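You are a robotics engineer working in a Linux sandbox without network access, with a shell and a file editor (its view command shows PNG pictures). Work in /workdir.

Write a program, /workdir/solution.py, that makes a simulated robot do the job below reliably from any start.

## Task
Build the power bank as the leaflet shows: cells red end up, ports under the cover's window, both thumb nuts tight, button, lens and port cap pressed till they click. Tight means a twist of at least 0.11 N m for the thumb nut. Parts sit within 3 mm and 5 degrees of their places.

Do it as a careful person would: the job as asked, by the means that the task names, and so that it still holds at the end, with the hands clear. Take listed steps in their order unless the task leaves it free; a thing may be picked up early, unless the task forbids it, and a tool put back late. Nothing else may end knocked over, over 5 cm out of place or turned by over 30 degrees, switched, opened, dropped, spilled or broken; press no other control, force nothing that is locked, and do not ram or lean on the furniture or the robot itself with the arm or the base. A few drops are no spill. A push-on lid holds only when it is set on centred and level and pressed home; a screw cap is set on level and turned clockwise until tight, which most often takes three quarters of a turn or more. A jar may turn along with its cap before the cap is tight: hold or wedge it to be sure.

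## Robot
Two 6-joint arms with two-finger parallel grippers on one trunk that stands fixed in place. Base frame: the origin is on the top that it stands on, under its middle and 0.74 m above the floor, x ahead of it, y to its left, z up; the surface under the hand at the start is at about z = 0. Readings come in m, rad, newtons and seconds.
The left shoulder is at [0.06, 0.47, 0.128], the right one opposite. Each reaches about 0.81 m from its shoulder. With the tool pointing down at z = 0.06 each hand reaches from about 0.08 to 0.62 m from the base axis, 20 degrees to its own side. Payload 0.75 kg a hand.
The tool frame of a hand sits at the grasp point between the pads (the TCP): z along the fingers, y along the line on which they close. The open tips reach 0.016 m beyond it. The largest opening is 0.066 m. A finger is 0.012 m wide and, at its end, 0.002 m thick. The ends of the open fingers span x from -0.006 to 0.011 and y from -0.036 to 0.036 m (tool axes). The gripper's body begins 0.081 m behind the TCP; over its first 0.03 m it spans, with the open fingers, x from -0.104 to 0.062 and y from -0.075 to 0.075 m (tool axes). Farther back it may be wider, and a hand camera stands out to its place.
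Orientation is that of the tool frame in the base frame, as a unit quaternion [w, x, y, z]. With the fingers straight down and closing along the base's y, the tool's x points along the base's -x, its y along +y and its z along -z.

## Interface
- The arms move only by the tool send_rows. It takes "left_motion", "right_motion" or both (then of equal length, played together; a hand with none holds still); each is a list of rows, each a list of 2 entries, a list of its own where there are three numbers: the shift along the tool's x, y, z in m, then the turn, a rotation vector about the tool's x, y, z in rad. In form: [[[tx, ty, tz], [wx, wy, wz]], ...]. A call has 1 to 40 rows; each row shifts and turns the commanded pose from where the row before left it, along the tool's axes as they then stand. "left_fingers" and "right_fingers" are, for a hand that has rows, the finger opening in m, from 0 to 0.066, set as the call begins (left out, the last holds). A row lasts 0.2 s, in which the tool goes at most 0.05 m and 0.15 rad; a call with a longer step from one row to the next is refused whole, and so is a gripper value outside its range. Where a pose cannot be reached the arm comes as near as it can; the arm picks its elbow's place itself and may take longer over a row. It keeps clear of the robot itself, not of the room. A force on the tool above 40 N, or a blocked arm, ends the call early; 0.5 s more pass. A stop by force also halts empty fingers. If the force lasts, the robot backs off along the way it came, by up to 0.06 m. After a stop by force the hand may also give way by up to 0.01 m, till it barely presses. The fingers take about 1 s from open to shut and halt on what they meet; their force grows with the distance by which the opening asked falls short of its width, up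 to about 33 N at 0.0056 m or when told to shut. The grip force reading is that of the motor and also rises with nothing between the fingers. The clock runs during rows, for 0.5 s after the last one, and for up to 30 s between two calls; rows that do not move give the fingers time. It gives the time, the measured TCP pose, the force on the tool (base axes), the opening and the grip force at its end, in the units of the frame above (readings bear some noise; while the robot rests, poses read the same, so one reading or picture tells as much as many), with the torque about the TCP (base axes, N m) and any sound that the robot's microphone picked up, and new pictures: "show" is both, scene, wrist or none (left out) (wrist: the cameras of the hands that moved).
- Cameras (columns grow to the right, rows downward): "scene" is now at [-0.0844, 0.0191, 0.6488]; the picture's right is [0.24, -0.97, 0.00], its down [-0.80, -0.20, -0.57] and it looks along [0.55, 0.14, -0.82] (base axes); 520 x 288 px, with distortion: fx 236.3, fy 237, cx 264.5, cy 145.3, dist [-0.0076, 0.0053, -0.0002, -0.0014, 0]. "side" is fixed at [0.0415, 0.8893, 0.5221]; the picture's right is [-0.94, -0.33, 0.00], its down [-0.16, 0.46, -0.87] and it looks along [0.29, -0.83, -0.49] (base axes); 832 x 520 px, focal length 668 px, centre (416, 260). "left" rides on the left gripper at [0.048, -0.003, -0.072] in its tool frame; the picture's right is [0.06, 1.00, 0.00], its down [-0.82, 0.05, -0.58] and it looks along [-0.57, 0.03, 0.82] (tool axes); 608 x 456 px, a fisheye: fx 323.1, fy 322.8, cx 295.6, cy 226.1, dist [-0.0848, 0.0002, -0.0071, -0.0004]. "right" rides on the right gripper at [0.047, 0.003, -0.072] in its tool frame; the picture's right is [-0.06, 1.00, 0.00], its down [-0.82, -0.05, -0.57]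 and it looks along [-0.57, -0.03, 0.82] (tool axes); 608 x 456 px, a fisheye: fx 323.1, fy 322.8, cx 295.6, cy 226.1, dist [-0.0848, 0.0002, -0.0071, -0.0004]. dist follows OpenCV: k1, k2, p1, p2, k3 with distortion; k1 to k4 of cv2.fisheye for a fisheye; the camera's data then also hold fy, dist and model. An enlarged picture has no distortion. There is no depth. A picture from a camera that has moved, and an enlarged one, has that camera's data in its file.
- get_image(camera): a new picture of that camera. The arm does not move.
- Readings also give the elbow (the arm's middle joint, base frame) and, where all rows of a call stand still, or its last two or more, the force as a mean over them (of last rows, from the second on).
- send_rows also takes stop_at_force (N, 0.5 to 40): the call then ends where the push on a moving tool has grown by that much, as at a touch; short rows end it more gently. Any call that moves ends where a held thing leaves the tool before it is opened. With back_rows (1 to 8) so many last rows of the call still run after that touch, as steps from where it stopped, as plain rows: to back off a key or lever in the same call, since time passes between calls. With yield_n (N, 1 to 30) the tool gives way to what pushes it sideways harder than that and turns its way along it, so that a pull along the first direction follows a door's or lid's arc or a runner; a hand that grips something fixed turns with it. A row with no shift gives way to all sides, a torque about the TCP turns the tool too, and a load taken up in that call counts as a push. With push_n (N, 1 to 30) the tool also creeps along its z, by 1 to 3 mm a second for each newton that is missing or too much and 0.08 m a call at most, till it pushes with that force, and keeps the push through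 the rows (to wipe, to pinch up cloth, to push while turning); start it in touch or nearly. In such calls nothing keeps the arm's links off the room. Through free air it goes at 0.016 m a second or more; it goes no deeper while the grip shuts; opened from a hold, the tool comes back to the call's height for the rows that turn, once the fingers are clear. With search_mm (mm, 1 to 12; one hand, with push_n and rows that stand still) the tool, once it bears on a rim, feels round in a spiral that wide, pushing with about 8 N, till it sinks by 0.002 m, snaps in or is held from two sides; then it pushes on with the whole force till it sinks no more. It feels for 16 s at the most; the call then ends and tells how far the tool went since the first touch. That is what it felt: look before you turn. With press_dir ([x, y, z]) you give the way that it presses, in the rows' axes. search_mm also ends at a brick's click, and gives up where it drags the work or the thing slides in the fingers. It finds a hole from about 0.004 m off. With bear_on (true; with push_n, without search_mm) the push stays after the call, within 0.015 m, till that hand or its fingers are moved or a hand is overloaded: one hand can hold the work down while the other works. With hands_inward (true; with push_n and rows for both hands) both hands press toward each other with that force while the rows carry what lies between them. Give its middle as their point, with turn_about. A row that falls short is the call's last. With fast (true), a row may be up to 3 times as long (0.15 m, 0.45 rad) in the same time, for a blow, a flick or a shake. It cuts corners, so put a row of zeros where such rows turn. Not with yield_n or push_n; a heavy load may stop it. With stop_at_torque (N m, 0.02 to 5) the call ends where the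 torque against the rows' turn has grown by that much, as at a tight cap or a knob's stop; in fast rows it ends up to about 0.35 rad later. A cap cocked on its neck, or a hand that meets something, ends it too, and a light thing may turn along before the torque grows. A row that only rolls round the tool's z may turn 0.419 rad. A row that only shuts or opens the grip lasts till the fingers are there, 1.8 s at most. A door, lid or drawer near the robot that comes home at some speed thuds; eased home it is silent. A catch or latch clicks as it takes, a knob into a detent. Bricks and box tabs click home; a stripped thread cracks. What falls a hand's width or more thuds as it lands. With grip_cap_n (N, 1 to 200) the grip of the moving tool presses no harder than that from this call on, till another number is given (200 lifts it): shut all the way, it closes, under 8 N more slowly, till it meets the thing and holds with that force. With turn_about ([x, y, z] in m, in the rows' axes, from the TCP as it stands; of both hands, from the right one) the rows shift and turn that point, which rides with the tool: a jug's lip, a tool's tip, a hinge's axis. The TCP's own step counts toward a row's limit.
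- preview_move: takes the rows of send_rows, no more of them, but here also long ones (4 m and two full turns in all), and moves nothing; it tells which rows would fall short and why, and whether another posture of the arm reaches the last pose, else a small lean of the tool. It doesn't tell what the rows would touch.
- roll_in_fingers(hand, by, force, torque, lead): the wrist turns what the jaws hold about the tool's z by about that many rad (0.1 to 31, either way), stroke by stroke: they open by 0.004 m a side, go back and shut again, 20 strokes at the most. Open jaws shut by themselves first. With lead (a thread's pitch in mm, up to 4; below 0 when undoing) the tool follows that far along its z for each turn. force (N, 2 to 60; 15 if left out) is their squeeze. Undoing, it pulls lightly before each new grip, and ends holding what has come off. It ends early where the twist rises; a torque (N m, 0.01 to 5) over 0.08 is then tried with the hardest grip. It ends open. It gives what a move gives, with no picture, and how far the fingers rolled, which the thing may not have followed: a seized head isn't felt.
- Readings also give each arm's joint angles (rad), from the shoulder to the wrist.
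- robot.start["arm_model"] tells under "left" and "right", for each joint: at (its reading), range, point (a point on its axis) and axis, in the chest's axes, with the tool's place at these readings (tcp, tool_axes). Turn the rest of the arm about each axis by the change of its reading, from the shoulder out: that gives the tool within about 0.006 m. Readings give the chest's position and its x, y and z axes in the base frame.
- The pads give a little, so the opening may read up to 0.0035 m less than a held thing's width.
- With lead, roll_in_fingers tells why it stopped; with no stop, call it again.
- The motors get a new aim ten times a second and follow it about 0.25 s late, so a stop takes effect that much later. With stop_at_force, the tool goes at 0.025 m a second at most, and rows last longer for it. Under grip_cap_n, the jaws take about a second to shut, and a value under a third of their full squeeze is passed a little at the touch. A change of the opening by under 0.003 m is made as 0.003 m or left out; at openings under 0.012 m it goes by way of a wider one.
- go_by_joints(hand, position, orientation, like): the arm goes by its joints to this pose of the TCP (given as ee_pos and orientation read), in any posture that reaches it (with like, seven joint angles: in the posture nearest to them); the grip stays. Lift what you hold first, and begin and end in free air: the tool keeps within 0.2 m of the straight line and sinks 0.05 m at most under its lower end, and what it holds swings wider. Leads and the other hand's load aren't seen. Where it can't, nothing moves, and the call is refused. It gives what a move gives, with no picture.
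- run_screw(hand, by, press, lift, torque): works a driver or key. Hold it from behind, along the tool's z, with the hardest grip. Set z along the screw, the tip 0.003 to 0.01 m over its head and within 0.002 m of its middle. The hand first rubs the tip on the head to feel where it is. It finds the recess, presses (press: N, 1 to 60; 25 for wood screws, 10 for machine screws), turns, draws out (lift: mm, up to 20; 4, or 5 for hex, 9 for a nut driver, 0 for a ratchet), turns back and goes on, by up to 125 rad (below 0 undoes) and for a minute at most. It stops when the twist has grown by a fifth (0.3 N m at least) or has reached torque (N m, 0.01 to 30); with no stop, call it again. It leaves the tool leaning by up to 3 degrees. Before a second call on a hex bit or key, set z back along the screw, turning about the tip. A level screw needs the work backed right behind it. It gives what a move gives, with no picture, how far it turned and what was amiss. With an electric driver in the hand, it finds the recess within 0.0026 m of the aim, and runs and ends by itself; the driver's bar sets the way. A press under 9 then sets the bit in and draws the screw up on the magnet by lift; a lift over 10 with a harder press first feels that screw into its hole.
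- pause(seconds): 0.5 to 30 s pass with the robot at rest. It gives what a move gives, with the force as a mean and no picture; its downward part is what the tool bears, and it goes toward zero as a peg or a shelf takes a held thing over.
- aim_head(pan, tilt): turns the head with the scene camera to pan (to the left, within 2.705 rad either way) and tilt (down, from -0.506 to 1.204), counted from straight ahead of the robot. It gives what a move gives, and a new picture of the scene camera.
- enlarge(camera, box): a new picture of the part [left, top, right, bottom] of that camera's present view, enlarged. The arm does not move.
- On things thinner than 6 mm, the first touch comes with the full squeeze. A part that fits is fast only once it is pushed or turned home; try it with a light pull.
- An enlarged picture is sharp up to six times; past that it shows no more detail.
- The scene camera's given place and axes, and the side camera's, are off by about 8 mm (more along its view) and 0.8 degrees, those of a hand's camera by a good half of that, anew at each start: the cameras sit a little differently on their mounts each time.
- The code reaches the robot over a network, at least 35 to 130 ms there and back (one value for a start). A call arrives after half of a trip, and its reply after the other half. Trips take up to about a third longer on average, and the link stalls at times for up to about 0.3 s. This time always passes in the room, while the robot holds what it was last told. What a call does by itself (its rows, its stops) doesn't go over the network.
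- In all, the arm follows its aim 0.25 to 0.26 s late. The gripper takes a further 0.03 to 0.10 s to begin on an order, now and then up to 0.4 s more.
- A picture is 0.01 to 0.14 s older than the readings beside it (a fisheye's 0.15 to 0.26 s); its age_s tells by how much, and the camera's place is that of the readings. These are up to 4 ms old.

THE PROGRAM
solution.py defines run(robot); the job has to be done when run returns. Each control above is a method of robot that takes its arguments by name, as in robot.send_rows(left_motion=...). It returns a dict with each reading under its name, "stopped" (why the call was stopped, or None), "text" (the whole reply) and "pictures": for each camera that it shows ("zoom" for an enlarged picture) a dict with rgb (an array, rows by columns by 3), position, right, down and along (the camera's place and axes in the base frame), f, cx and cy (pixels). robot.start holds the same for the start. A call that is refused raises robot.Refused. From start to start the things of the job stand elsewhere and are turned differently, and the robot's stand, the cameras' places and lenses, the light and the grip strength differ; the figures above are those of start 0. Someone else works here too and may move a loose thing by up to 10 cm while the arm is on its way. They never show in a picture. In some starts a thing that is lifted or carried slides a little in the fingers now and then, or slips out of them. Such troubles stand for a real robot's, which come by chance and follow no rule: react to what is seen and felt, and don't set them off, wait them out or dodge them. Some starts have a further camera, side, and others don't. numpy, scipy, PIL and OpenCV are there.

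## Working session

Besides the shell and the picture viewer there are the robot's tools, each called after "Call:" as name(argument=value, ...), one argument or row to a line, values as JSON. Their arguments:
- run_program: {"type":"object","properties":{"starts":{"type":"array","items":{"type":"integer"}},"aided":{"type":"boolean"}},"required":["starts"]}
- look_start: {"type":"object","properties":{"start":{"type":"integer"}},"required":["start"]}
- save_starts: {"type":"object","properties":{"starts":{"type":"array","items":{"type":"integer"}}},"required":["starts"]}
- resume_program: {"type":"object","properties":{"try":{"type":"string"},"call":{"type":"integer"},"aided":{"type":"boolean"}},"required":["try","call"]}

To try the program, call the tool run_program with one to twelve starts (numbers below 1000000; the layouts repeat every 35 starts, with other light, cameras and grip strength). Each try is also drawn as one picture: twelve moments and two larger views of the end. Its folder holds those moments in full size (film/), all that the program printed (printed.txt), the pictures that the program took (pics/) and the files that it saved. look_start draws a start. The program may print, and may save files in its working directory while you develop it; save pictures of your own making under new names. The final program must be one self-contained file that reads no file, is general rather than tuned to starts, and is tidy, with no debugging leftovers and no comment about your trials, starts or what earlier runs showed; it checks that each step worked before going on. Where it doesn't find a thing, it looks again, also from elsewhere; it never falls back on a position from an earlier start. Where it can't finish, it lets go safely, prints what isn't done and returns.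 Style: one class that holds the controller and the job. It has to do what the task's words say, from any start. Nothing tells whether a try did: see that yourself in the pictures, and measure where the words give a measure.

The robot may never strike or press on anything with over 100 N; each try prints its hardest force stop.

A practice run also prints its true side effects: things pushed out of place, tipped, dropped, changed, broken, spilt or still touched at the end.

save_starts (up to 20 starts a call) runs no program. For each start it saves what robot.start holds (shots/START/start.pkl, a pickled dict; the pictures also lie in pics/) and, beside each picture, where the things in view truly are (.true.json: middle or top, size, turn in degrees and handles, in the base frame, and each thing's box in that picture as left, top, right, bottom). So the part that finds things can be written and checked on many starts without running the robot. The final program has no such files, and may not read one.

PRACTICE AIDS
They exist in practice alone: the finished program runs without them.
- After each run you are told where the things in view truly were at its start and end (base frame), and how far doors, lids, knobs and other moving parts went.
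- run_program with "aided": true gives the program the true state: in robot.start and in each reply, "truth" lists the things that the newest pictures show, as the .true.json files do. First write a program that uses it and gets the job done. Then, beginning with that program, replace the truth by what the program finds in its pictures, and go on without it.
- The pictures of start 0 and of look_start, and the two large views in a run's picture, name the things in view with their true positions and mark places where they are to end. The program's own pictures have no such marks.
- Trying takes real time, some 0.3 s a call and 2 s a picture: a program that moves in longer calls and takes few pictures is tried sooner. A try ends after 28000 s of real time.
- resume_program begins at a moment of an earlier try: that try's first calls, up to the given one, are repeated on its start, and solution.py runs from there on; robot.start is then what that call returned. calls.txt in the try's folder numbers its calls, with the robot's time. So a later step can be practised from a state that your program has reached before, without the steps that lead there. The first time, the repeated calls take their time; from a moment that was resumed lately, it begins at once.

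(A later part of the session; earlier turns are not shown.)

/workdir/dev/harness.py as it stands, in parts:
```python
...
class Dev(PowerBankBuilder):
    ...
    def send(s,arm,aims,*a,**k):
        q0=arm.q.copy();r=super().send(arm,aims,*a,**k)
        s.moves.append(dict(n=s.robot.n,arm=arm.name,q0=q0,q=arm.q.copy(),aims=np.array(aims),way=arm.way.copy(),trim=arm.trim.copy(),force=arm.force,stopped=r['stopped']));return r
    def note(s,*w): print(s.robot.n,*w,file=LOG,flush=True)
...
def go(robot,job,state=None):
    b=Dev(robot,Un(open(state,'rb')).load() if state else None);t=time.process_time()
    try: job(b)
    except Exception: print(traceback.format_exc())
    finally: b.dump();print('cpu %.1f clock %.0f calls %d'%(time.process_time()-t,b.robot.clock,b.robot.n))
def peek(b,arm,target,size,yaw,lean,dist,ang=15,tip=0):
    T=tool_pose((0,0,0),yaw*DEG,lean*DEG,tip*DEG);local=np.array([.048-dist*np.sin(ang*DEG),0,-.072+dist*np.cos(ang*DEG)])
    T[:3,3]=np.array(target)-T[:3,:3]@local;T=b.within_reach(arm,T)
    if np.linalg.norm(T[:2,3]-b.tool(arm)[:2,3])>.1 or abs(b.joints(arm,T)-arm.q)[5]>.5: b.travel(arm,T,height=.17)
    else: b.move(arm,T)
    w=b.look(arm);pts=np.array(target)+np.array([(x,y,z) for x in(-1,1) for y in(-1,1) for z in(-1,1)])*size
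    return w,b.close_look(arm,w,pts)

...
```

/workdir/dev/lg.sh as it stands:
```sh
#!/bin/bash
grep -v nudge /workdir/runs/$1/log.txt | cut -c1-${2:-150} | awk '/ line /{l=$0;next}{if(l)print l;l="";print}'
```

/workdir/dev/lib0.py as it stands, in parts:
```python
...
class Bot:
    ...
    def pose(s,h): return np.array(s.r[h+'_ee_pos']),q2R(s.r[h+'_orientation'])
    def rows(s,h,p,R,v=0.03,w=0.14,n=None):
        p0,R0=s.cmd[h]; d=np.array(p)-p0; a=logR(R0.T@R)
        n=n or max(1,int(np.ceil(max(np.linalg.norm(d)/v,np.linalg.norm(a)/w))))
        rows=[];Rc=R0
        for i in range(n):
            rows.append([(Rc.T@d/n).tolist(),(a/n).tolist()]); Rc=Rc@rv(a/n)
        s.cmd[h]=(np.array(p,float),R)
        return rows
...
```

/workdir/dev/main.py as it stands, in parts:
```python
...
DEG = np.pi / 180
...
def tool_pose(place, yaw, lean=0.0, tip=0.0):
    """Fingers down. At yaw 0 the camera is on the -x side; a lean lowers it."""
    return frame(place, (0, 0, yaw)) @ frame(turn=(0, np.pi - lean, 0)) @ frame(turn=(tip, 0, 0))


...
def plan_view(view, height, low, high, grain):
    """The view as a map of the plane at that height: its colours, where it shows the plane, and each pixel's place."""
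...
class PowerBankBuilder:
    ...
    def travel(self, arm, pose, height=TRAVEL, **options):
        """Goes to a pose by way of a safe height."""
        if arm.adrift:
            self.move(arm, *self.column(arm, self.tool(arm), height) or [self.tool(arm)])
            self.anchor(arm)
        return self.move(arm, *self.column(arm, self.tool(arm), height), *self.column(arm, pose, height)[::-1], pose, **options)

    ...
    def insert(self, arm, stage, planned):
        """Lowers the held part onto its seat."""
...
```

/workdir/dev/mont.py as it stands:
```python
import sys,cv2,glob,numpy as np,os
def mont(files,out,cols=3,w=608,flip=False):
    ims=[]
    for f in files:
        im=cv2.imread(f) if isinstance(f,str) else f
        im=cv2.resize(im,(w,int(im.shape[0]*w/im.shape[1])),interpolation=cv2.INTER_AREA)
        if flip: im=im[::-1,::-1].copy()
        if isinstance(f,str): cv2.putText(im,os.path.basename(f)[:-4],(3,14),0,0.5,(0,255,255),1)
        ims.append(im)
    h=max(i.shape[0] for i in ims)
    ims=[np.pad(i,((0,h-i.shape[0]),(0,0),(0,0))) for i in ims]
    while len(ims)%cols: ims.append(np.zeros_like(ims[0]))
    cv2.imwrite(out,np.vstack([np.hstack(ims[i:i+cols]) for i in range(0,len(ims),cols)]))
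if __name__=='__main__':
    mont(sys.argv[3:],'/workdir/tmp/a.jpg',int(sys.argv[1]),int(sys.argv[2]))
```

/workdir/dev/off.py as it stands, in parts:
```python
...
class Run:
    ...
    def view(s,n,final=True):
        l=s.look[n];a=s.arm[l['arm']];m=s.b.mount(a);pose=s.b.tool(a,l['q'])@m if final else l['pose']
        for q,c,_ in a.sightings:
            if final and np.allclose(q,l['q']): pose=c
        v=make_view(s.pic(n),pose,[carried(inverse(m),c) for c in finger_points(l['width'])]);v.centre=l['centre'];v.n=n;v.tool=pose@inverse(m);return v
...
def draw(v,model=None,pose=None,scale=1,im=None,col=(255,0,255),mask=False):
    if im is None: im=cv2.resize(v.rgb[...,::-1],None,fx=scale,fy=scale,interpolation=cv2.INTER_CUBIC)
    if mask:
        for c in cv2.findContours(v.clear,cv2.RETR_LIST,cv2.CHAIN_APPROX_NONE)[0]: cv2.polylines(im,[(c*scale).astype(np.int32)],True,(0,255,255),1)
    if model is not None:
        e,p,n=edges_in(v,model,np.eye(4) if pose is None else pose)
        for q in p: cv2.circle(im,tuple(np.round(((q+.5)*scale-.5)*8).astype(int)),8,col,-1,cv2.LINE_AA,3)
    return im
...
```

View /workdir/tmp/a.jpg

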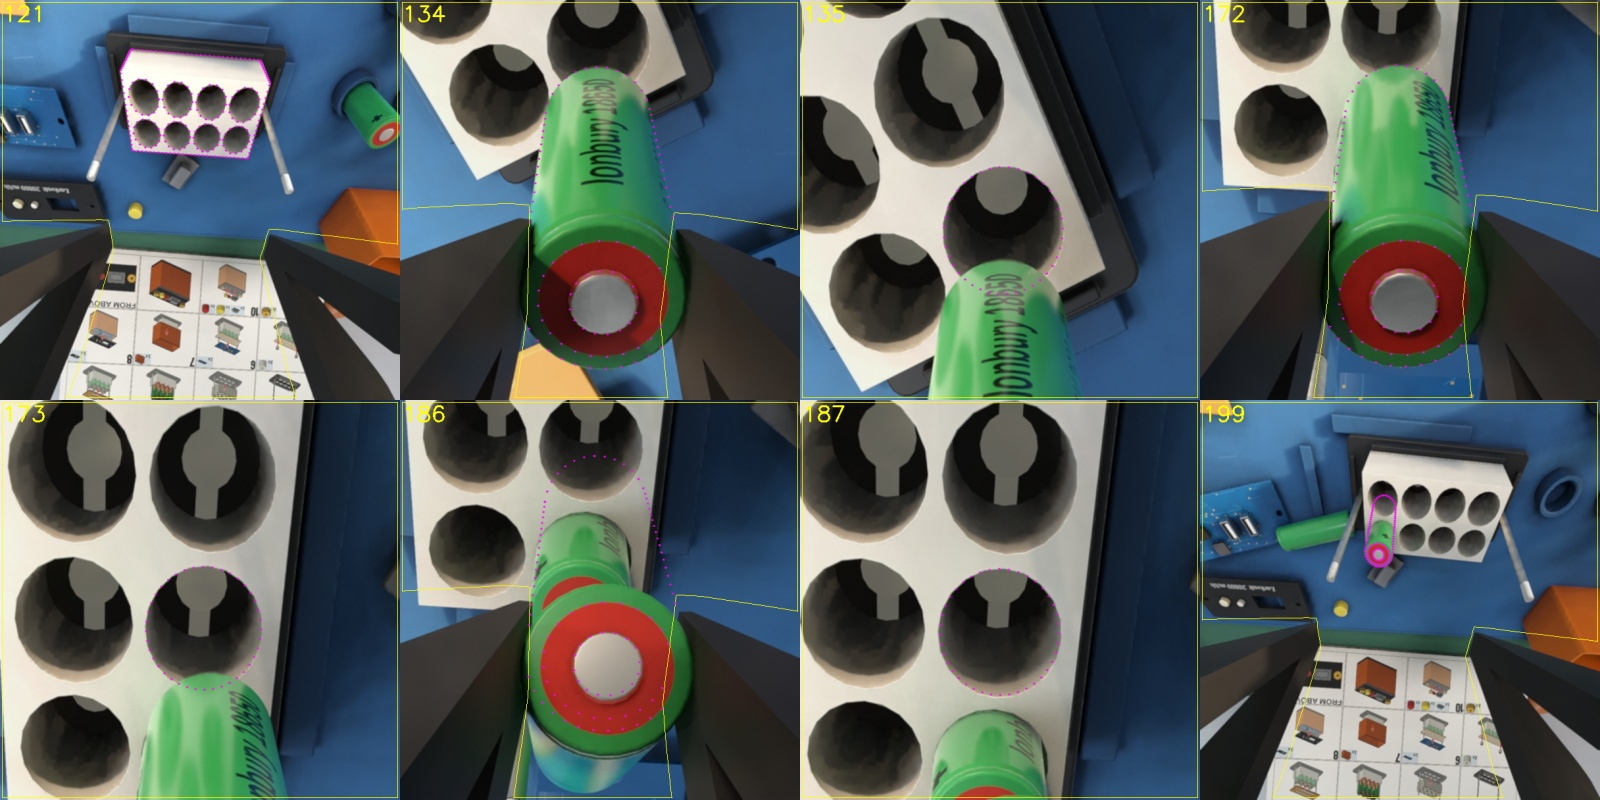

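```bash
cd /workdir/dev; cat > t16.py <<'E'
from off import *
import re
for d in sys.argv[1:]:
    r=Run(d);M={m['n']:m for m in r.moves};order=[m['n'] for m in r.moves];rows=[]
    for l in open(r.d+'/log.txt'):
        if 'nudge' not in l: continue
        n=int(l.split()[0]);v=np.array([float(x) for x in re.findall(r'-?\d+\.\d*(?:e[-+]\d+)?',l)]).reshape(2,6)
        m=M[n];p=M[order[order.index(n)-1]]
        if m['arm']!='left' or abs(v[0,1])>10 or abs(v[0,2])>0: continue
        rows.append(np.r_[v[0],v[1],m['way']!=p['way'],(m['aims'][-1]-p['aims'][-1])*1000,m['trim'][1]*1000])
    R=np.array(rows)
    for j in (3,4,5):
        on=np.abs(R[:,j])>.7;e=(R[:,6+j]-R[:,j])*np.sign(R[:,j]);rev=R[:,12+j]>0;lost=(R[:,18+j]-R[:,6+j])*np.sign(R[:,j])
        print(d,j,'rev n=%d err %.1f±%.1f lost %.1f | same n=%d err %.1f±%.1f | off %.1f | trim %.1f'%((on&rev).sum(),e[on&rev].mean(),e[on&rev].std(),lost[on&rev].mean(),(on&~rev).sum(),e[on&~rev].mean(),e[on&~rev].std(),R[~on,6+j].std(),R[:,24+j].mean()))
E
python3 t16.py 016_start0 021_start0 023_start0 2>/dev/null; python3 - <<'E'
import sys;sys.path.insert(0,'/workdir/dev')
from off import *
r=Run('023_start0')
for m in r.moves:
    if 135<m['n']<144 or 174<m['n']<181: print(m['n'],m['q']*1000,(m['aims'][-1]-m['q'])*1000,m['way'][3:])
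E
```

```text
016_start0 3 rev n=14 err 1.5±3.0 lost 4.2 | same n=7 err 0.1±2.3 | off 3.2 | trim 0.4
016_start0 4 rev n=15 err 0.9±3.7 lost 7.8 | same n=9 err 0.6±3.0 | off 0.0 | trim 0.2
016_start0 5 rev n=4 err 3.9±1.1 lost 6.2 | same n=0 err nan±nan | off 4.1 | trim 1.1
021_start0 3 rev n=11 err 1.9±2.5 lost 4.8 | same n=11 err 0.1±3.6 | off 0.0 | trim 0.6
021_start0 4 rev n=11 err 2.4±2.3 lost 8.8 | same n=8 err 1.2±3.6 | off 1.3 | trim 1.0
021_start0 5 rev n=4 err 1.5±3.2 lost 8.6 | same n=3 err 0.2±3.0 | off 2.7 | trim 1.8
023_start0 3 rev n=19 err 2.2±5.0 lost 5.2 | same n=20 err 1.1±2.8 | off 2.2 | trim 1.1
023_start0 4 rev n=28 err 2.7±5.0 lost 6.8 | same n=13 err 2.0±4.1 | off 2.7 | trim 0.4
023_start0 5 rev n=0 err nan±nan lost nan | same n=0 err nan±nan | off 2.4 | trim 0.1
136 [  899.87   241.73  1575.69    21.37  1324.51 -1156.6 ] [ -1.38 -42.64   6.39   4.02  -9.31   1.68] [-1. -1. -1.]
137 [  899.56   241.4   1575.55    39.93  1317.49 -1154.52] [ -1.07 -22.12  -4.81   7.49  -2.3   -0.39] [ 1. -1. -1.]
138 [  899.76   241.15  1575.83    37.15  1329.63 -1154.06] [ -1.27 -22.27  -5.23  -3.99   4.93  -0.86] [-1.  1. -1.]
139 [  900.51   240.94  1576.03    28.01  1316.03 -1151.8 ] [ -2.02 -22.18  -5.16   2.46   0.72  -3.12] [-1. -1. -1.]
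140 [  900.27   241.06  1576.5     44.25  1330.1  -1151.64] [ -1.78 -22.65  -5.42   0.55   6.9   -3.27] [ 1.  1. -1.]
141 [  901.2    240.52  1576.28    26.32  1328.34 -1154.86] [ -2.71 -21.84  -4.74  -1.27 -10.39  -0.06] [-1. -1. -1.]
142 [  900.71   240.29  1576.07    31.28  1319.32 -1154.9 ] [ -2.22 -22.17  -4.73   8.69  -6.01  -0.02] [ 1. -1. -1.]
143 [  899.25   254.86  1575.62    37.26  1313.78 -1156.76] [-0.77 13.5  -4.5   2.72 -0.48  1.84] [ 1. -1. -1.]
175 [ 863.73  194.44 1637.14   19.4  1320.63 -653.53] [ 2.55  1.89  1.61  7.42 -4.09 -1.7 ] [ 1.  1. -1.]
176 [ 864.15  201.3  1636.9    25.94 1303.51 -653.56] [ 2.13 -1.89 -2.56  9.94 -1.72 -1.68] [ 1. -1. -1.]
177 [ 864.09  200.81 1638.69   28.48 1329.73 -652.07] [  2.18 -19.74  -4.59   9.29   0.35  -3.16] [ 1.  1. -1.]
178 [ 864.4   200.19 1638.78   30.33 1312.07 -652.7 ] [  1.88 -19.3   -2.89   7.44  -7.57  -2.54] [ 1. -1. -1.]
179 [ 864.69  200.75 1638.29   24.89 1324.48 -655.48] [  1.58 -20.68  -2.31   0.65  -2.37   0.24] [-1.  1. -1.]
180 [ 864.15  200.74 1638.35   31.52 1310.86 -655.83] [  2.13 -19.98  -2.86   5.43  -8.61   0.6 ] [ 1. -1. -1.]
```

```bash
cd /workdir; cat > solution.py <<'E'
import sys; sys.path.insert(0,'/workdir/dev')
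from harness import *
def job(b):
    L=b.left
    b.travel(L,tool_pose((.318,.14,.16),-110*DEG));b.send(L,[L.aim]*3)
    a0=L.aim.copy();q0=L.q.copy();E=np.eye(6)
    def test(name,n,f):
        out=[]
        for k in range(n): b.send(L,f(k));out.append((L.q-q0)*1000)
        out=np.array(out);b.note(name,'mean',out[1:].mean(0),'sd',out[1:].std(0));b.note('  j3',out[:,3]);b.note('  j4',out[:,4])
    test('zero',6,lambda k:[a0]*3)
    test('steps',14,lambda k:[a0+(E[3]+E[4])*.003*(k+1)]*2)
    w=E[3]+E[4]
    test('jump 30',10,lambda k:[a0-w*.03,a0-w*.03,a0,a0])
    test('ramp 30',10,lambda k:[a0-w*.03,a0-w*.03,a0-w*.02,a0-w*.01,a0,a0])
    test('jump 15',10,lambda k:[a0-w*.015,a0-w*.015,a0,a0])
    test('dither',10,lambda k:[a0+w*x for x in(-.02,.016,-.013,.01,-.007,.004,0)])
    test('long hold',8,lambda k:[a0-w*.03,a0-w*.03]+[a0]*10)
def run(robot): go(robot,job,'/workdir/runs/023_start0/ck_cal.pkl')
E
```

```text
(no output)
```

Call:
resume_program(
  try="023_start0",
  call=99,
)

```text
start 0: the program ran to its end; ended at 218 s after 70 calls; force stops 0; side effects: none; picture: runs/024_start0/film.png
truly, at the start (base frame, m): cell cage middle [0.456, 0.183, 0.028], turned -122.0 degrees; cell middle [0.264, 0.478, 0.041], turned 172.0 degrees; cell middle [0.248, 0.39, 0.041], turned -90.0 degrees; cell middle [0.248, 0.34, 0.041], turned -90.0 degrees; cell middle [0.248, 0.29, 0.041], turned -90.0 degrees; cell middle [0.3, 0.44, 0.041], turned -90.0 degrees; cell middle [0.3, 0.39, 0.041], turned -90.0 degrees; cell middle [0.3, 0.34, 0.041], turned -90.0 degrees; cell middle [0.3, 0.29, 0.041], turned -90.0 degrees; contact plate middle [0.251, 0.01, 0.022], turned -90.0 degrees; spacer middle [0.325, -0.149, 0.006], turned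 -97.0 degrees; spacer middle [0.215, -0.084, 0.014], turned 175.0 degrees; charger board middle [0.331, 0.01, 0.026], turned -90.0 degrees; orange case middle [0.413, 0.405, 0.054], turned -90.0 degrees; top cover middle [0.418, 0.01, 0.026], turned -90.0 degrees; thumb nut middle [0.241, -0.15, 0.009], turned -64.0 degrees
truly, at the end (base frame, m): cell cage middle [0.456, 0.183, 0.028], turned -122.0 degrees; cell middle [0.264, 0.478, 0.041], turned 172.0 degrees; cell middle [0.248, 0.39, 0.041], turned -90.0 degrees; cell middle [0.248, 0.34, 0.041], turned -90.0 degrees; cell middle [0.248, 0.29, 0.041], turned -90.0 degrees; cell middle [0.3, 0.44, 0.041], turned -90.0 degrees; cell middle [0.3, 0.39, 0.041], turned -90.0 degrees; cell middle [0.3, 0.34, 0.041], turned -90.0 degrees; cell middle [0.3, 0.29, 0.041], turned -90.0 degrees; contact plate middle [0.251, 0.01, 0.022], turned -90.0 degrees; spacer middle [0.325, -0.149, 0.006], turned -97.0 degrees; spacer middle [0.215, -0.084, 0.014], turned 175.0 degrees; charger board middle [0.331, 0.01, 0.026], turned -90.0 degrees; orange case middle [0.413, 0.405, 0.054], turned -90.0 degrees; top cover middle [0.418, 0.01, 0.026], turned -90.0 degrees; thumb nut middle [0.241, -0.15, 0.009], turned -64.0 degrees
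cpu 0.5 clock 218 calls 169
```

```bash
cd /workdir; cat runs/024_start0/log.txt
```

```text
107 zero mean [ 0.47  1.15  3.57 -0.02 -0.97 -0.3 ] sd [0.14 0.79 0.84 0.06 0.69 0.19]
107   j3 [-0.01  0.08 -0.07 -0.1  -0.04  0.01]
107   j4 [ 0.15  0.39 -1.32 -1.15 -1.31 -1.47]
121 steps mean [ 0.51  5.54  4.63 22.07 17.68 -2.65] sd [ 0.25  1.66  0.92 10.25 11.45  0.84]
121   j3 [ 0.6   7.65  8.63  8.63 12.93 14.15 23.05 23.   23.01 30.13 30.15 35.17 35.23 35.23]
121   j4 [-1.04 -1.6   3.91  4.18 13.29 13.26 17.22 17.78 17.62 19.39 19.35 35.06 35.22 35.13]
131 jump 30 mean [ 0.16  9.42  2.31 -1.3  -5.93 -5.61] sd [0.38 1.05 1.62 1.46 2.41 1.32]
131   j3 [-1.17 -2.13 -1.06 -2.06  0.09 -0.11  0.34 -3.64 -3.34  0.21]
131   j4 [-8.66 -1.33 -8.71 -3.33 -8.7  -6.56 -8.18 -5.07 -6.94 -4.59]
141 ramp 30 mean [ 1.47 11.95 -0.84 -1.23 -3.28 -2.52] sd [0.24 1.13 2.23 1.33 2.47 0.94]
141   j3 [ 2.22 -1.85  0.3  -1.72 -2.85  0.22 -1.16  0.97 -2.84 -2.11]
141   j4 [-6.3  -4.64 -4.15 -4.29 -4.28 -1.79  2.45 -4.59 -1.65 -6.55]
151 jump 15 mean [ 1.43 15.7  -5.29 -0.73 -5.97 -4.66] sd [0.16 0.6  0.51 1.8  2.81 1.12]
151   j3 [-0.1   1.72  0.96 -0.99  0.39 -1.06  1.03 -3.8  -1.81 -3.03]
151   j4 [ -5.18  -4.67  -6.92  -0.1   -7.32  -4.09  -6.74  -8.46 -10.51  -4.91]
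161 dither mean [ 1.95 17.98 -4.37  3.3  -0.95 -1.67] sd [0.14 0.55 0.61 1.31 1.29 0.94]
161   j3 [2.23 1.85 5.16 1.57 1.69 3.06 4.5  3.22 4.88 3.78]
161   j4 [-1.41 -2.28 -0.79  0.96 -1.58 -1.64  0.71 -2.86 -1.51  0.47]
169 long hold mean [ 1.34 18.93 -4.87  1.5  -3.33 -3.46] sd [0.79 0.32 1.03 1.77 3.29 2.54]
169   j3 [-1.2   2.07  2.13  1.98  2.91 -2.38  0.55  3.23]
169   j4 [-8.69 -3.96 -8.48 -1.56  2.14 -6.29 -4.32 -0.83]
```

```bash
cd /workdir; cat > solution.py <<'E'
import sys; sys.path.insert(0,'/workdir/dev')
from harness import *
def job(b):
    L=b.left;E=np.eye(6);w=E[3]+E[4]+E[5];rng=np.random.default_rng(1)
    b.travel(L,tool_pose((.318,.14,.16),-110*DEG));b.send(L,[L.aim]*3);a0=L.aim.copy()
    for name,pat in (('V1',(-20,16,-13,10,-7,4,0)),('V2',(12,-9,6,-3,0)),('V3',(11,-9,7,-5,3,0)),('V4',(14,-10,5,0)),('V5',(9,9,-6,-6,0,0))):
        out=[];drift=[]
        for k in range(14):
            a=a0+w*rng.normal(0,.007,6);b.send(L,[a+w*x/1000 for x in pat]);out.append((L.q-a)*1000)
            if k%2:
                q=L.q.copy();b.send(L,[a+E[1]*.05*x for x in(.45,.6,.75,.9,1,1)]);drift.append((L.q-q)*1000);b.send(L,[a-E[1]*.01]*2)
        out=np.array(out);drift=np.array(drift);b.note(name,'mean',out.mean(0)[3:],'sd',out.std(0)[3:],'drift',drift.mean(0)[[0,2,3,4,5]],drift.std(0)[[0,2,3,4,5]])
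def run(robot): go(robot,job,'/workdir/runs/023_start0/ck_cal.pkl')
E
```

```text
(no output)
```

Call:
resume_program(
  try="023_start0",
  call=99,
)

```text
start 0: the program ran to its end; ended at 324 s after 142 calls; force stops 0; side effects: none; picture: runs/025_start0/film.png
truly, at the start (base frame, m): cell cage middle [0.456, 0.183, 0.028], turned -122.0 degrees; cell middle [0.264, 0.478, 0.041], turned 172.0 degrees; cell middle [0.248, 0.39, 0.041], turned -90.0 degrees; cell middle [0.248, 0.34, 0.041], turned -90.0 degrees; cell middle [0.248, 0.29, 0.041], turned -90.0 degrees; cell middle [0.3, 0.44, 0.041], turned -90.0 degrees; cell middle [0.3, 0.39, 0.041], turned -90.0 degrees; cell middle [0.3, 0.34, 0.041], turned -90.0 degrees; cell middle [0.3, 0.29, 0.041], turned -90.0 degrees; contact plate middle [0.251, 0.01, 0.022], turned -90.0 degrees; spacer middle [0.325, -0.149, 0.006], turned -97.0 degrees; spacer middle [0.215, -0.084, 0.014], turned 175.0 degrees; charger board middle [0.331, 0.01, 0.026], turned -90.0 degrees; orange case middle [0.413, 0.405, 0.054], turned -90.0 degrees; top cover middle [0.418, 0.01, 0.026], turned -90.0 degrees; thumb nut middle [0.241, -0.15, 0.009], turned -64.0 degrees
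truly, at the end (base frame, m): cell cage middle [0.456, 0.183, 0.028], turned -122.0 degrees; cell middle [0.264, 0.478, 0.041], turned 172.0 degrees; cell middle [0.248, 0.39, 0.041], turned -90.0 degrees; cell middle [0.248, 0.34, 0.041], turned -90.0 degrees; cell middle [0.248, 0.29, 0.041], turned -90.0 degrees; cell middle [0.3, 0.44, 0.041], turned -90.0 degrees; cell middle [0.3, 0.39, 0.041], turned -90.0 degrees; cell middle [0.3, 0.34, 0.041], turned -90.0 degrees; cell middle [0.3, 0.29, 0.041], turned -90.0 degrees; contact plate middle [0.251, 0.01, 0.022], turned -90.0 degrees; spacer middle [0.325, -0.149, 0.006], turned -97.0 degrees; spacer middle [0.215, -0.084, 0.014], turned 175.0 degrees; charger board middle [0.331, 0.01, 0.026], turned -90.0 degrees; orange case middle [0.413, 0.405, 0.054], turned -90.0 degrees; top cover middle [0.418, 0.01, 0.026], turned -90.0 degrees; thumb nut middle [0.241, -0.15, 0.009], turned -64.0 degrees
cpu 0.9 clock 324 calls 241
```

```bash
cd /workdir; cat runs/025_start0/log.txt
```

```text
129 V1 mean [-1.14  6.56 -0.37] sd [1.32 1.97 1.8 ] drift [ 0.31 -0.08 -0.83 -1.65 -0.59] [0.5  0.7  1.49 1.42 1.07]
157 V2 mean [-1.79  8.35 -3.5 ] sd [1.12 1.69 2.11] drift [ 0.13  0.37 -0.6  -1.62  0.03] [0.37 0.63 1.24 1.6  0.22]
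185 V3 mean [ 0.04  9.54 -4.82] sd [1.49 1.05 1.41] drift [ 0.3  -0.15 -1.99 -1.16  0.54] [0.22 0.46 1.89 1.19 0.57]
213 V4 mean [-1.48 13.21 -6.54] sd [1.21 2.4  2.74] drift [ 0.11 -0.09 -1.78 -1.49  0.25] [0.44 0.52 1.5  2.   0.61]
241 V5 mean [-3.16 10.68 -9.45] sd [1.14 3.06 2.66] drift [ 0.21 -0.16 -0.28  0.86  0.43] [0.49 0.41 0.91 3.12 0.66]
```

```bash
cd /workdir
cd dev; python3 - <<'E'
from off import *
r=Run('023_start12');ls=[l for l in r.looks if l['box'] is None]
print([(l['n'],l['arm'][0]) for l in ls])
ns=[l['n'] for l in ls if l['arm']=='left'][-9:]+[l['n'] for l in ls if l['arm']=='right'][-3:]
mont([draw(r.view(n),mask=True) for n in ns],'/workdir/tmp/a.jpg',3,560)
c=[c for c in r.calls if c[0]==ns[-1]][0][3];print(c.keys());print(c['truth'][:2])
T={}
for d in sorted(glob.glob('/workdir/runs/023_start*')):
    r=Run(d);o=[x for x in json.load(open(f'/workdir/shots/{r.start%35}/pics/000_scene.true.json'))['things'] if x['name']=='contact plate'][0]['centre'][1]-.01
    S=set((t['name'],round(t['centre'][0],3),round(t['centre'][1]-o,3),round(t['centre'][2],3)) for c in r.calls if c[0]<100 for t in c[3].get('truth',[]) if t['name'] in('thumb nut','button cap','torch lens','port cap'))
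    print(r.start,sorted(S))
E
```

```text
[(11, 'l'), (14, 'l'), (17, 'l'), (20, 'l'), (23, 'l'), (26, 'l'), (29, 'l'), (32, 'l'), (35, 'l'), (38, 'l'), (41, 'l'), (44, 'l'), (47, 'l'), (50, 'l'), (53, 'l'), (56, 'l'), (59, 'l'), (62, 'l'), (65, 'l'), (68, 'l'), (71, 'r'), (74, 'r'), (77, 'r'), (80, 'r'), (83, 'r'), (86, 'r'), (89, 'r'), (92, 'r'), (95, 'r'), (98, 'r')]
dict_keys(['stopped', 'text', 'taken', 'truth'])
[{'name': 'cell cage', 'centre': [0.418, 0.22, 0.028], 'size': [0.088, 0.046, 0.04], 'yaw': -90.0, 'tilt': 0, 'foot_top_z': [0.008, 0.048]}, {'name': 'cell', 'centre': [0.222, 0.4, 0.041], 'size': [0.018, 0.018, 0.065], 'yaw': -124.0, 'tilt': 0, 'foot_top_z': [0.008, 0.073]}]
0 [('thumb nut', 0.241, -0.15, 0.009)]
10 [('thumb nut', 0.224, -0.153, 0.009)]
12 [('thumb nut', 0.334, -0.152, 0.009)]
13 [('thumb nut', 0.316, -0.132, 0.015)]
18 [('thumb nut', 0.197, -0.032, 0.009)]
24 [('thumb nut', 0.272, -0.149, 0.008)]
32 [('thumb nut', 0.305, -0.149, 0.008)]
7 [('thumb nut', 0.254, -0.074, 0.015)]
```

View /workdir/tmp/a.jpg

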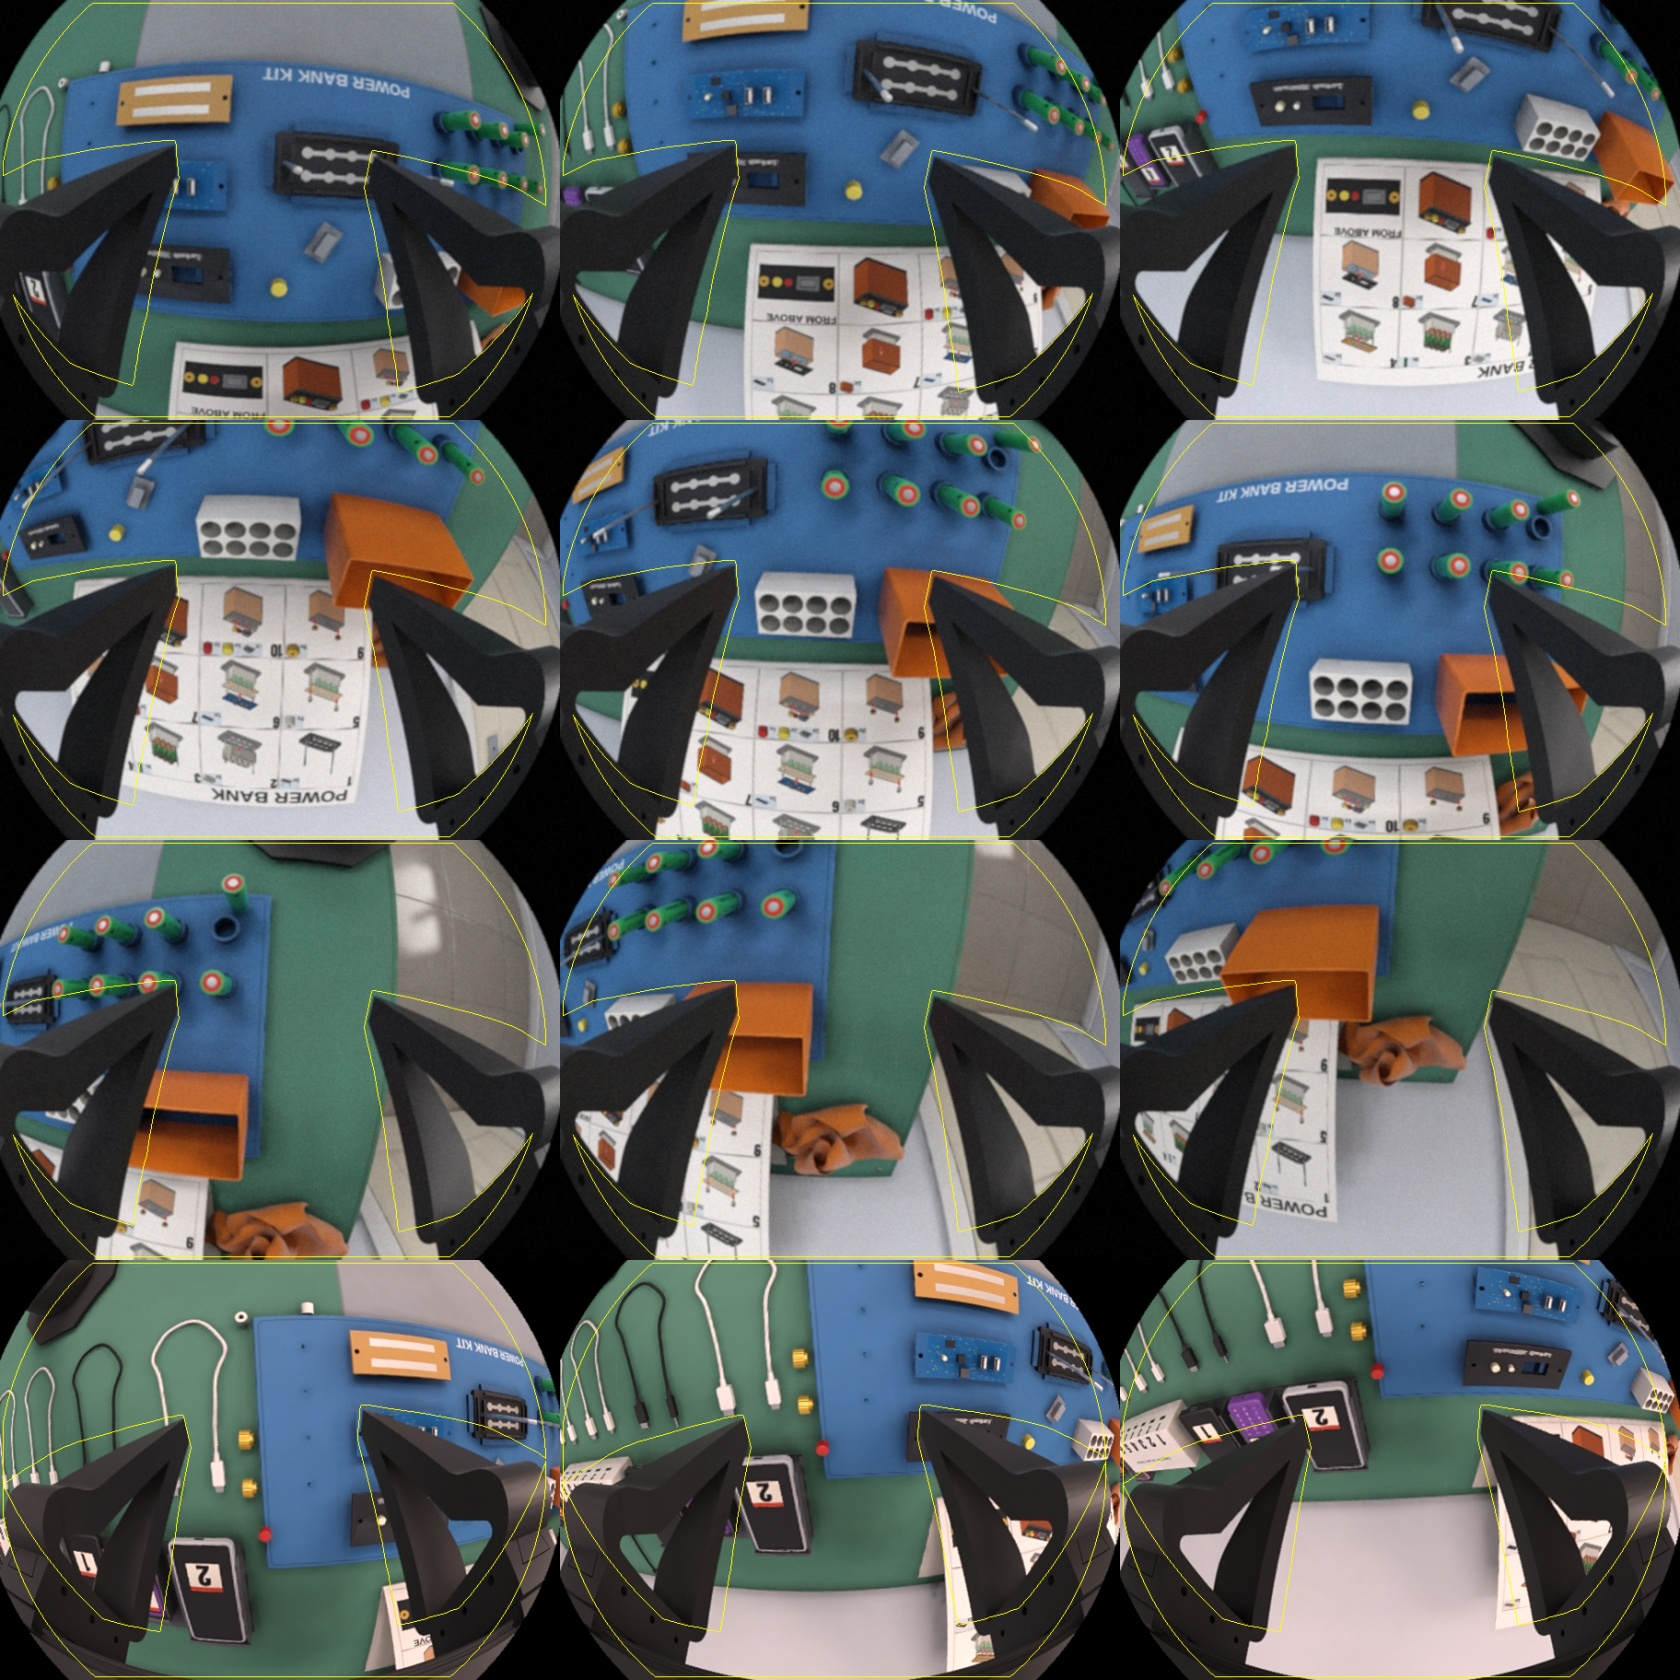

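```bash
cd /workdir/dev; cat > t17.py <<'E'
from off import *
ims=[]
for d in sorted(glob.glob('/workdir/runs/023_start*')):
    r=Run(d);ls=[l for l in r.looks if l['box'] is None and l['n']<100];vs=[r.view(l['n']) for l in ls]
    lo,hi=(.14,-.24),(.5,.58);best=None
    for v in vs:
        c,ok,p=plan_view(v,.01,lo,hi,.001);ray=p-v.pose[:3,3];w=ok*(-ray[...,2]/np.linalg.norm(ray,axis=2))**2/np.linalg.norm(ray,axis=2)
        if best is None: best,im=w,c
        else: m=w>best;im[m]=c[m];best=np.maximum(best,w)
    im=np.ascontiguousarray(im[::-1,::-1,::-1]).astype(np.uint8);cv2.putText(im,str(r.start),(3,32),0,1.1,(0,255,255),2);ims.append(im)
mont(ims,'/workdir/tmp/a.jpg',2,820)
E
python3 t17.py
```

```text
(no output)
```

View /workdir/tmp/a.jpg

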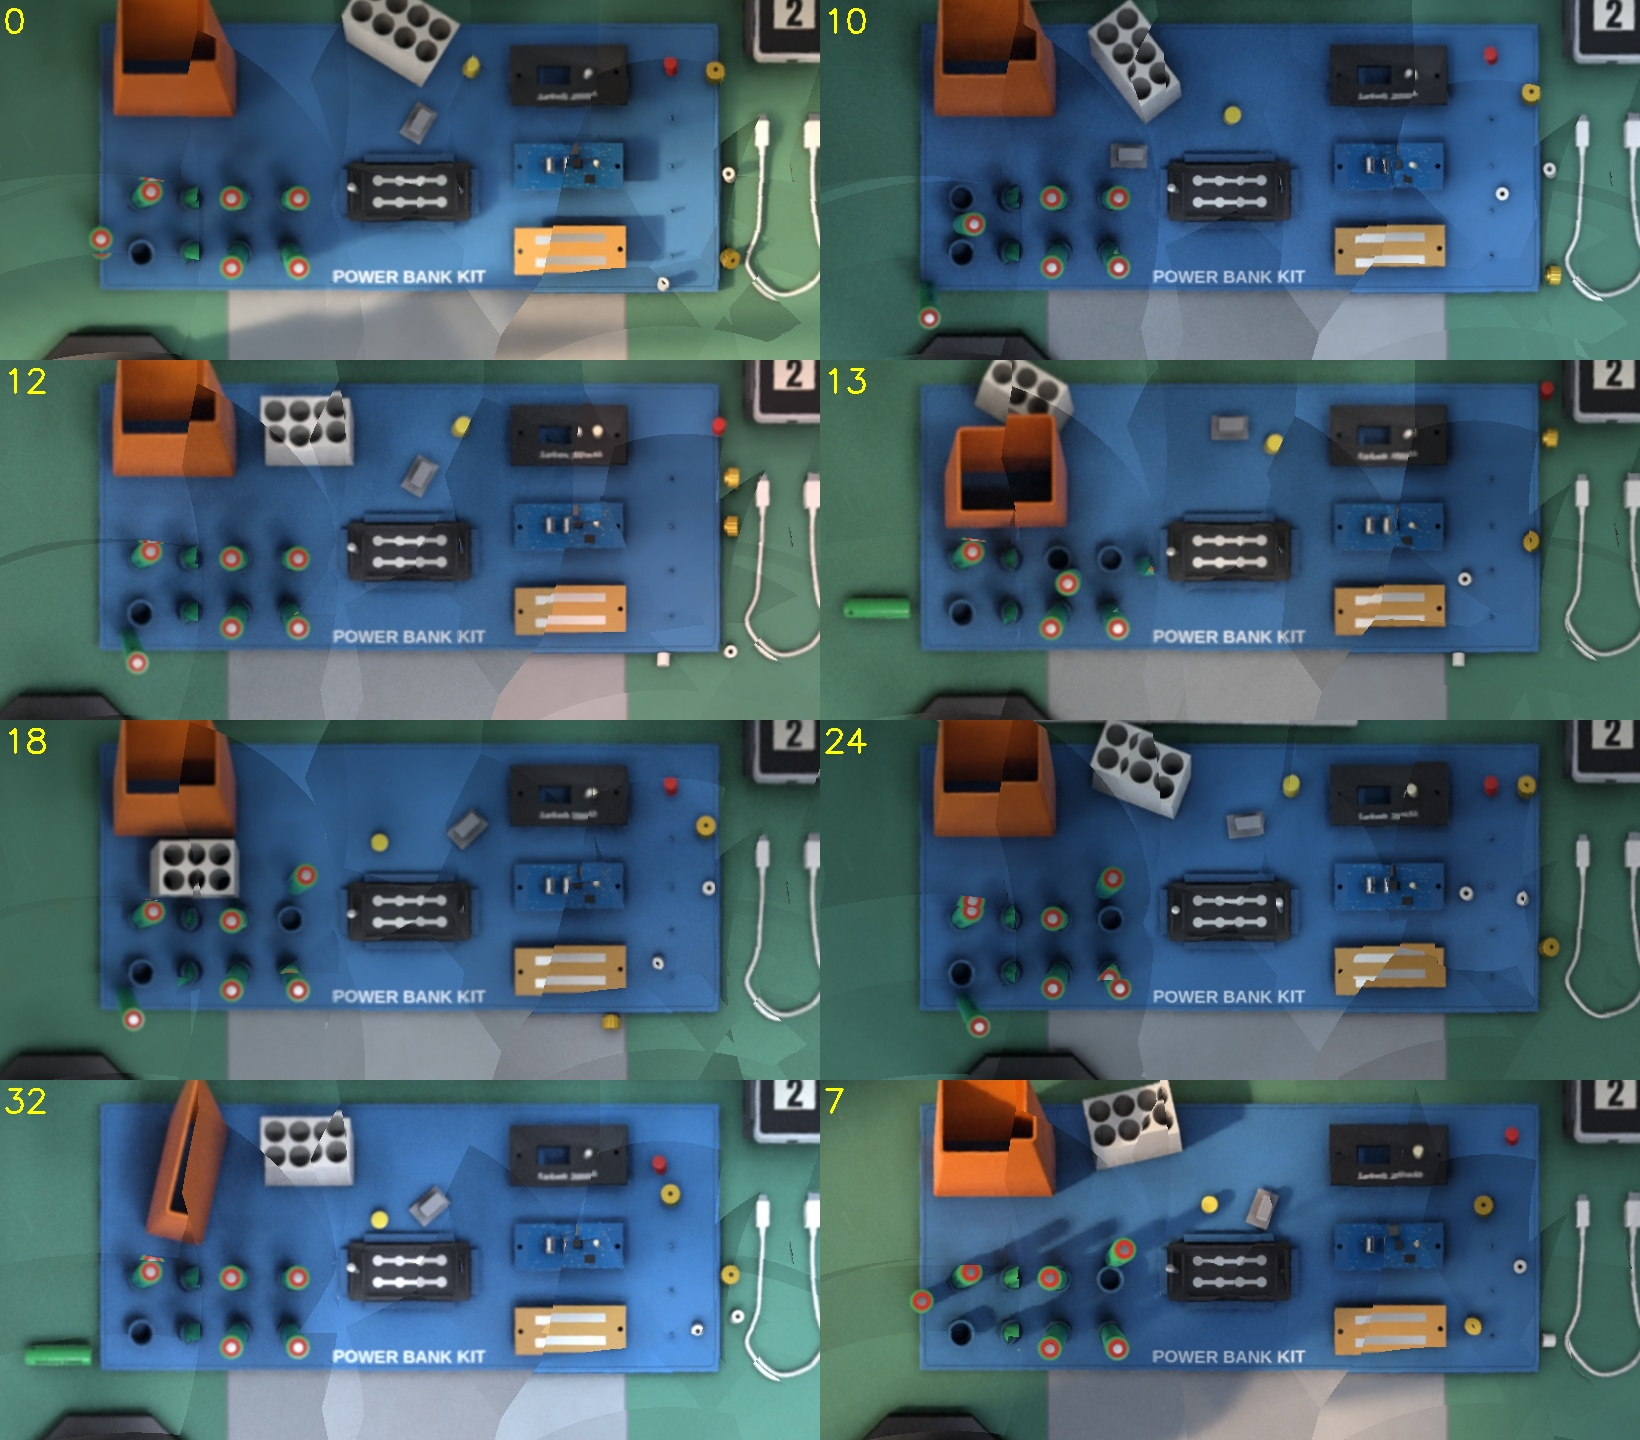

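```bash
cd /workdir; cat > solution.py <<'E'
import sys; sys.path.insert(0,'/workdir/dev')
from harness import *
def job(b):
    R=b.right
    for p in ((.334,-.152,.009),(.382,-.152,.009),(.201,-.084,.006),(.441,-.139,.014)):
        for yaw,lean in ((0,5),(90,15),(-90,15)):
            peek(b,R,p,(.013,.013,.013),yaw,lean,.17)
def run(robot): go(robot,job,'/workdir/runs/023_start12/ck_cal.pkl')
E
```

```text
(no output)
```

Call:
resume_program(
  try="023_start12",
  call=99,
)

```text
start 12: the program ran to its end; ended at 182 s after 48 calls; force stops 0; side effects: none; picture: runs/026_start12/film.png
truly, at the start (base frame, m): cell cage middle [0.418, 0.22, 0.028], turned -90.0 degrees; cell middle [0.222, 0.4, 0.041], turned -124.0 degrees; cell middle [0.248, 0.34, 0.041], turned -90.0 degrees; cell middle [0.248, 0.29, 0.041], turned -90.0 degrees; cell middle [0.248, 0.24, 0.041], turned -90.0 degrees; cell middle [0.3, 0.39, 0.041], turned -90.0 degrees; cell middle [0.3, 0.34, 0.041], turned -90.0 degrees; cell middle [0.3, 0.29, 0.041], turned -90.0 degrees; cell middle [0.3, 0.24, 0.041], turned -90.0 degrees; contact plate middle [0.251, -0.04, 0.022], turned -90.0 degrees; spacer middle [0.208, -0.201, 0.006], turned 111.0 degrees; spacer middle [0.201, -0.134, 0.006], turned 88.0 degrees; charger board middle [0.331, -0.04, 0.026], turned -90.0 degrees; orange case middle [0.413, 0.355, 0.054], turned -90.0 degrees; top cover middle [0.418, -0.04, 0.026], turned -90.0 degrees; thumb nut middle [0.334, -0.202, 0.009], turned 179.0 degrees
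truly, at the end (base frame, m): cell cage middle [0.418, 0.22, 0.028], turned -90.0 degrees; cell middle [0.222, 0.4, 0.041], turned -124.0 degrees; cell middle [0.248, 0.34, 0.041], turned -90.0 degrees; cell middle [0.248, 0.29, 0.041], turned -90.0 degrees; cell middle [0.248, 0.24, 0.041], turned -90.0 degrees; cell middle [0.3, 0.39, 0.041], turned -90.0 degrees; cell middle [0.3, 0.34, 0.041], turned -90.0 degrees; cell middle [0.3, 0.29, 0.041], turned -90.0 degrees; cell middle [0.3, 0.24, 0.041], turned -90.0 degrees; contact plate middle [0.251, -0.04, 0.022], turned -90.0 degrees; spacer middle [0.208, -0.201, 0.006], turned 111.0 degrees; spacer middle [0.201, -0.134, 0.006], turned 88.0 degrees; charger board middle [0.331, -0.04, 0.026], turned -90.0 degrees; orange case middle [0.413, 0.355, 0.054], turned -90.0 degrees; top cover middle [0.418, -0.04, 0.026], turned -90.0 degrees; thumb nut middle [0.334, -0.202, 0.009], turned 179.0 degrees
cpu 0.7 clock 182 calls 147
```

```bash
cd /workdir/dev; python3 - <<'E'
from off import *
r=Run('026_start12');ns=[l['n'] for l in r.looks if l['box'] is not None];print(ns)
mont([draw(r.view(n)) for n in ns],'/workdir/tmp/a.jpg',6,270)
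E
```

```text
[103, 107, 111, 115, 119, 123, 127, 131, 135, 139, 143, 147]
```

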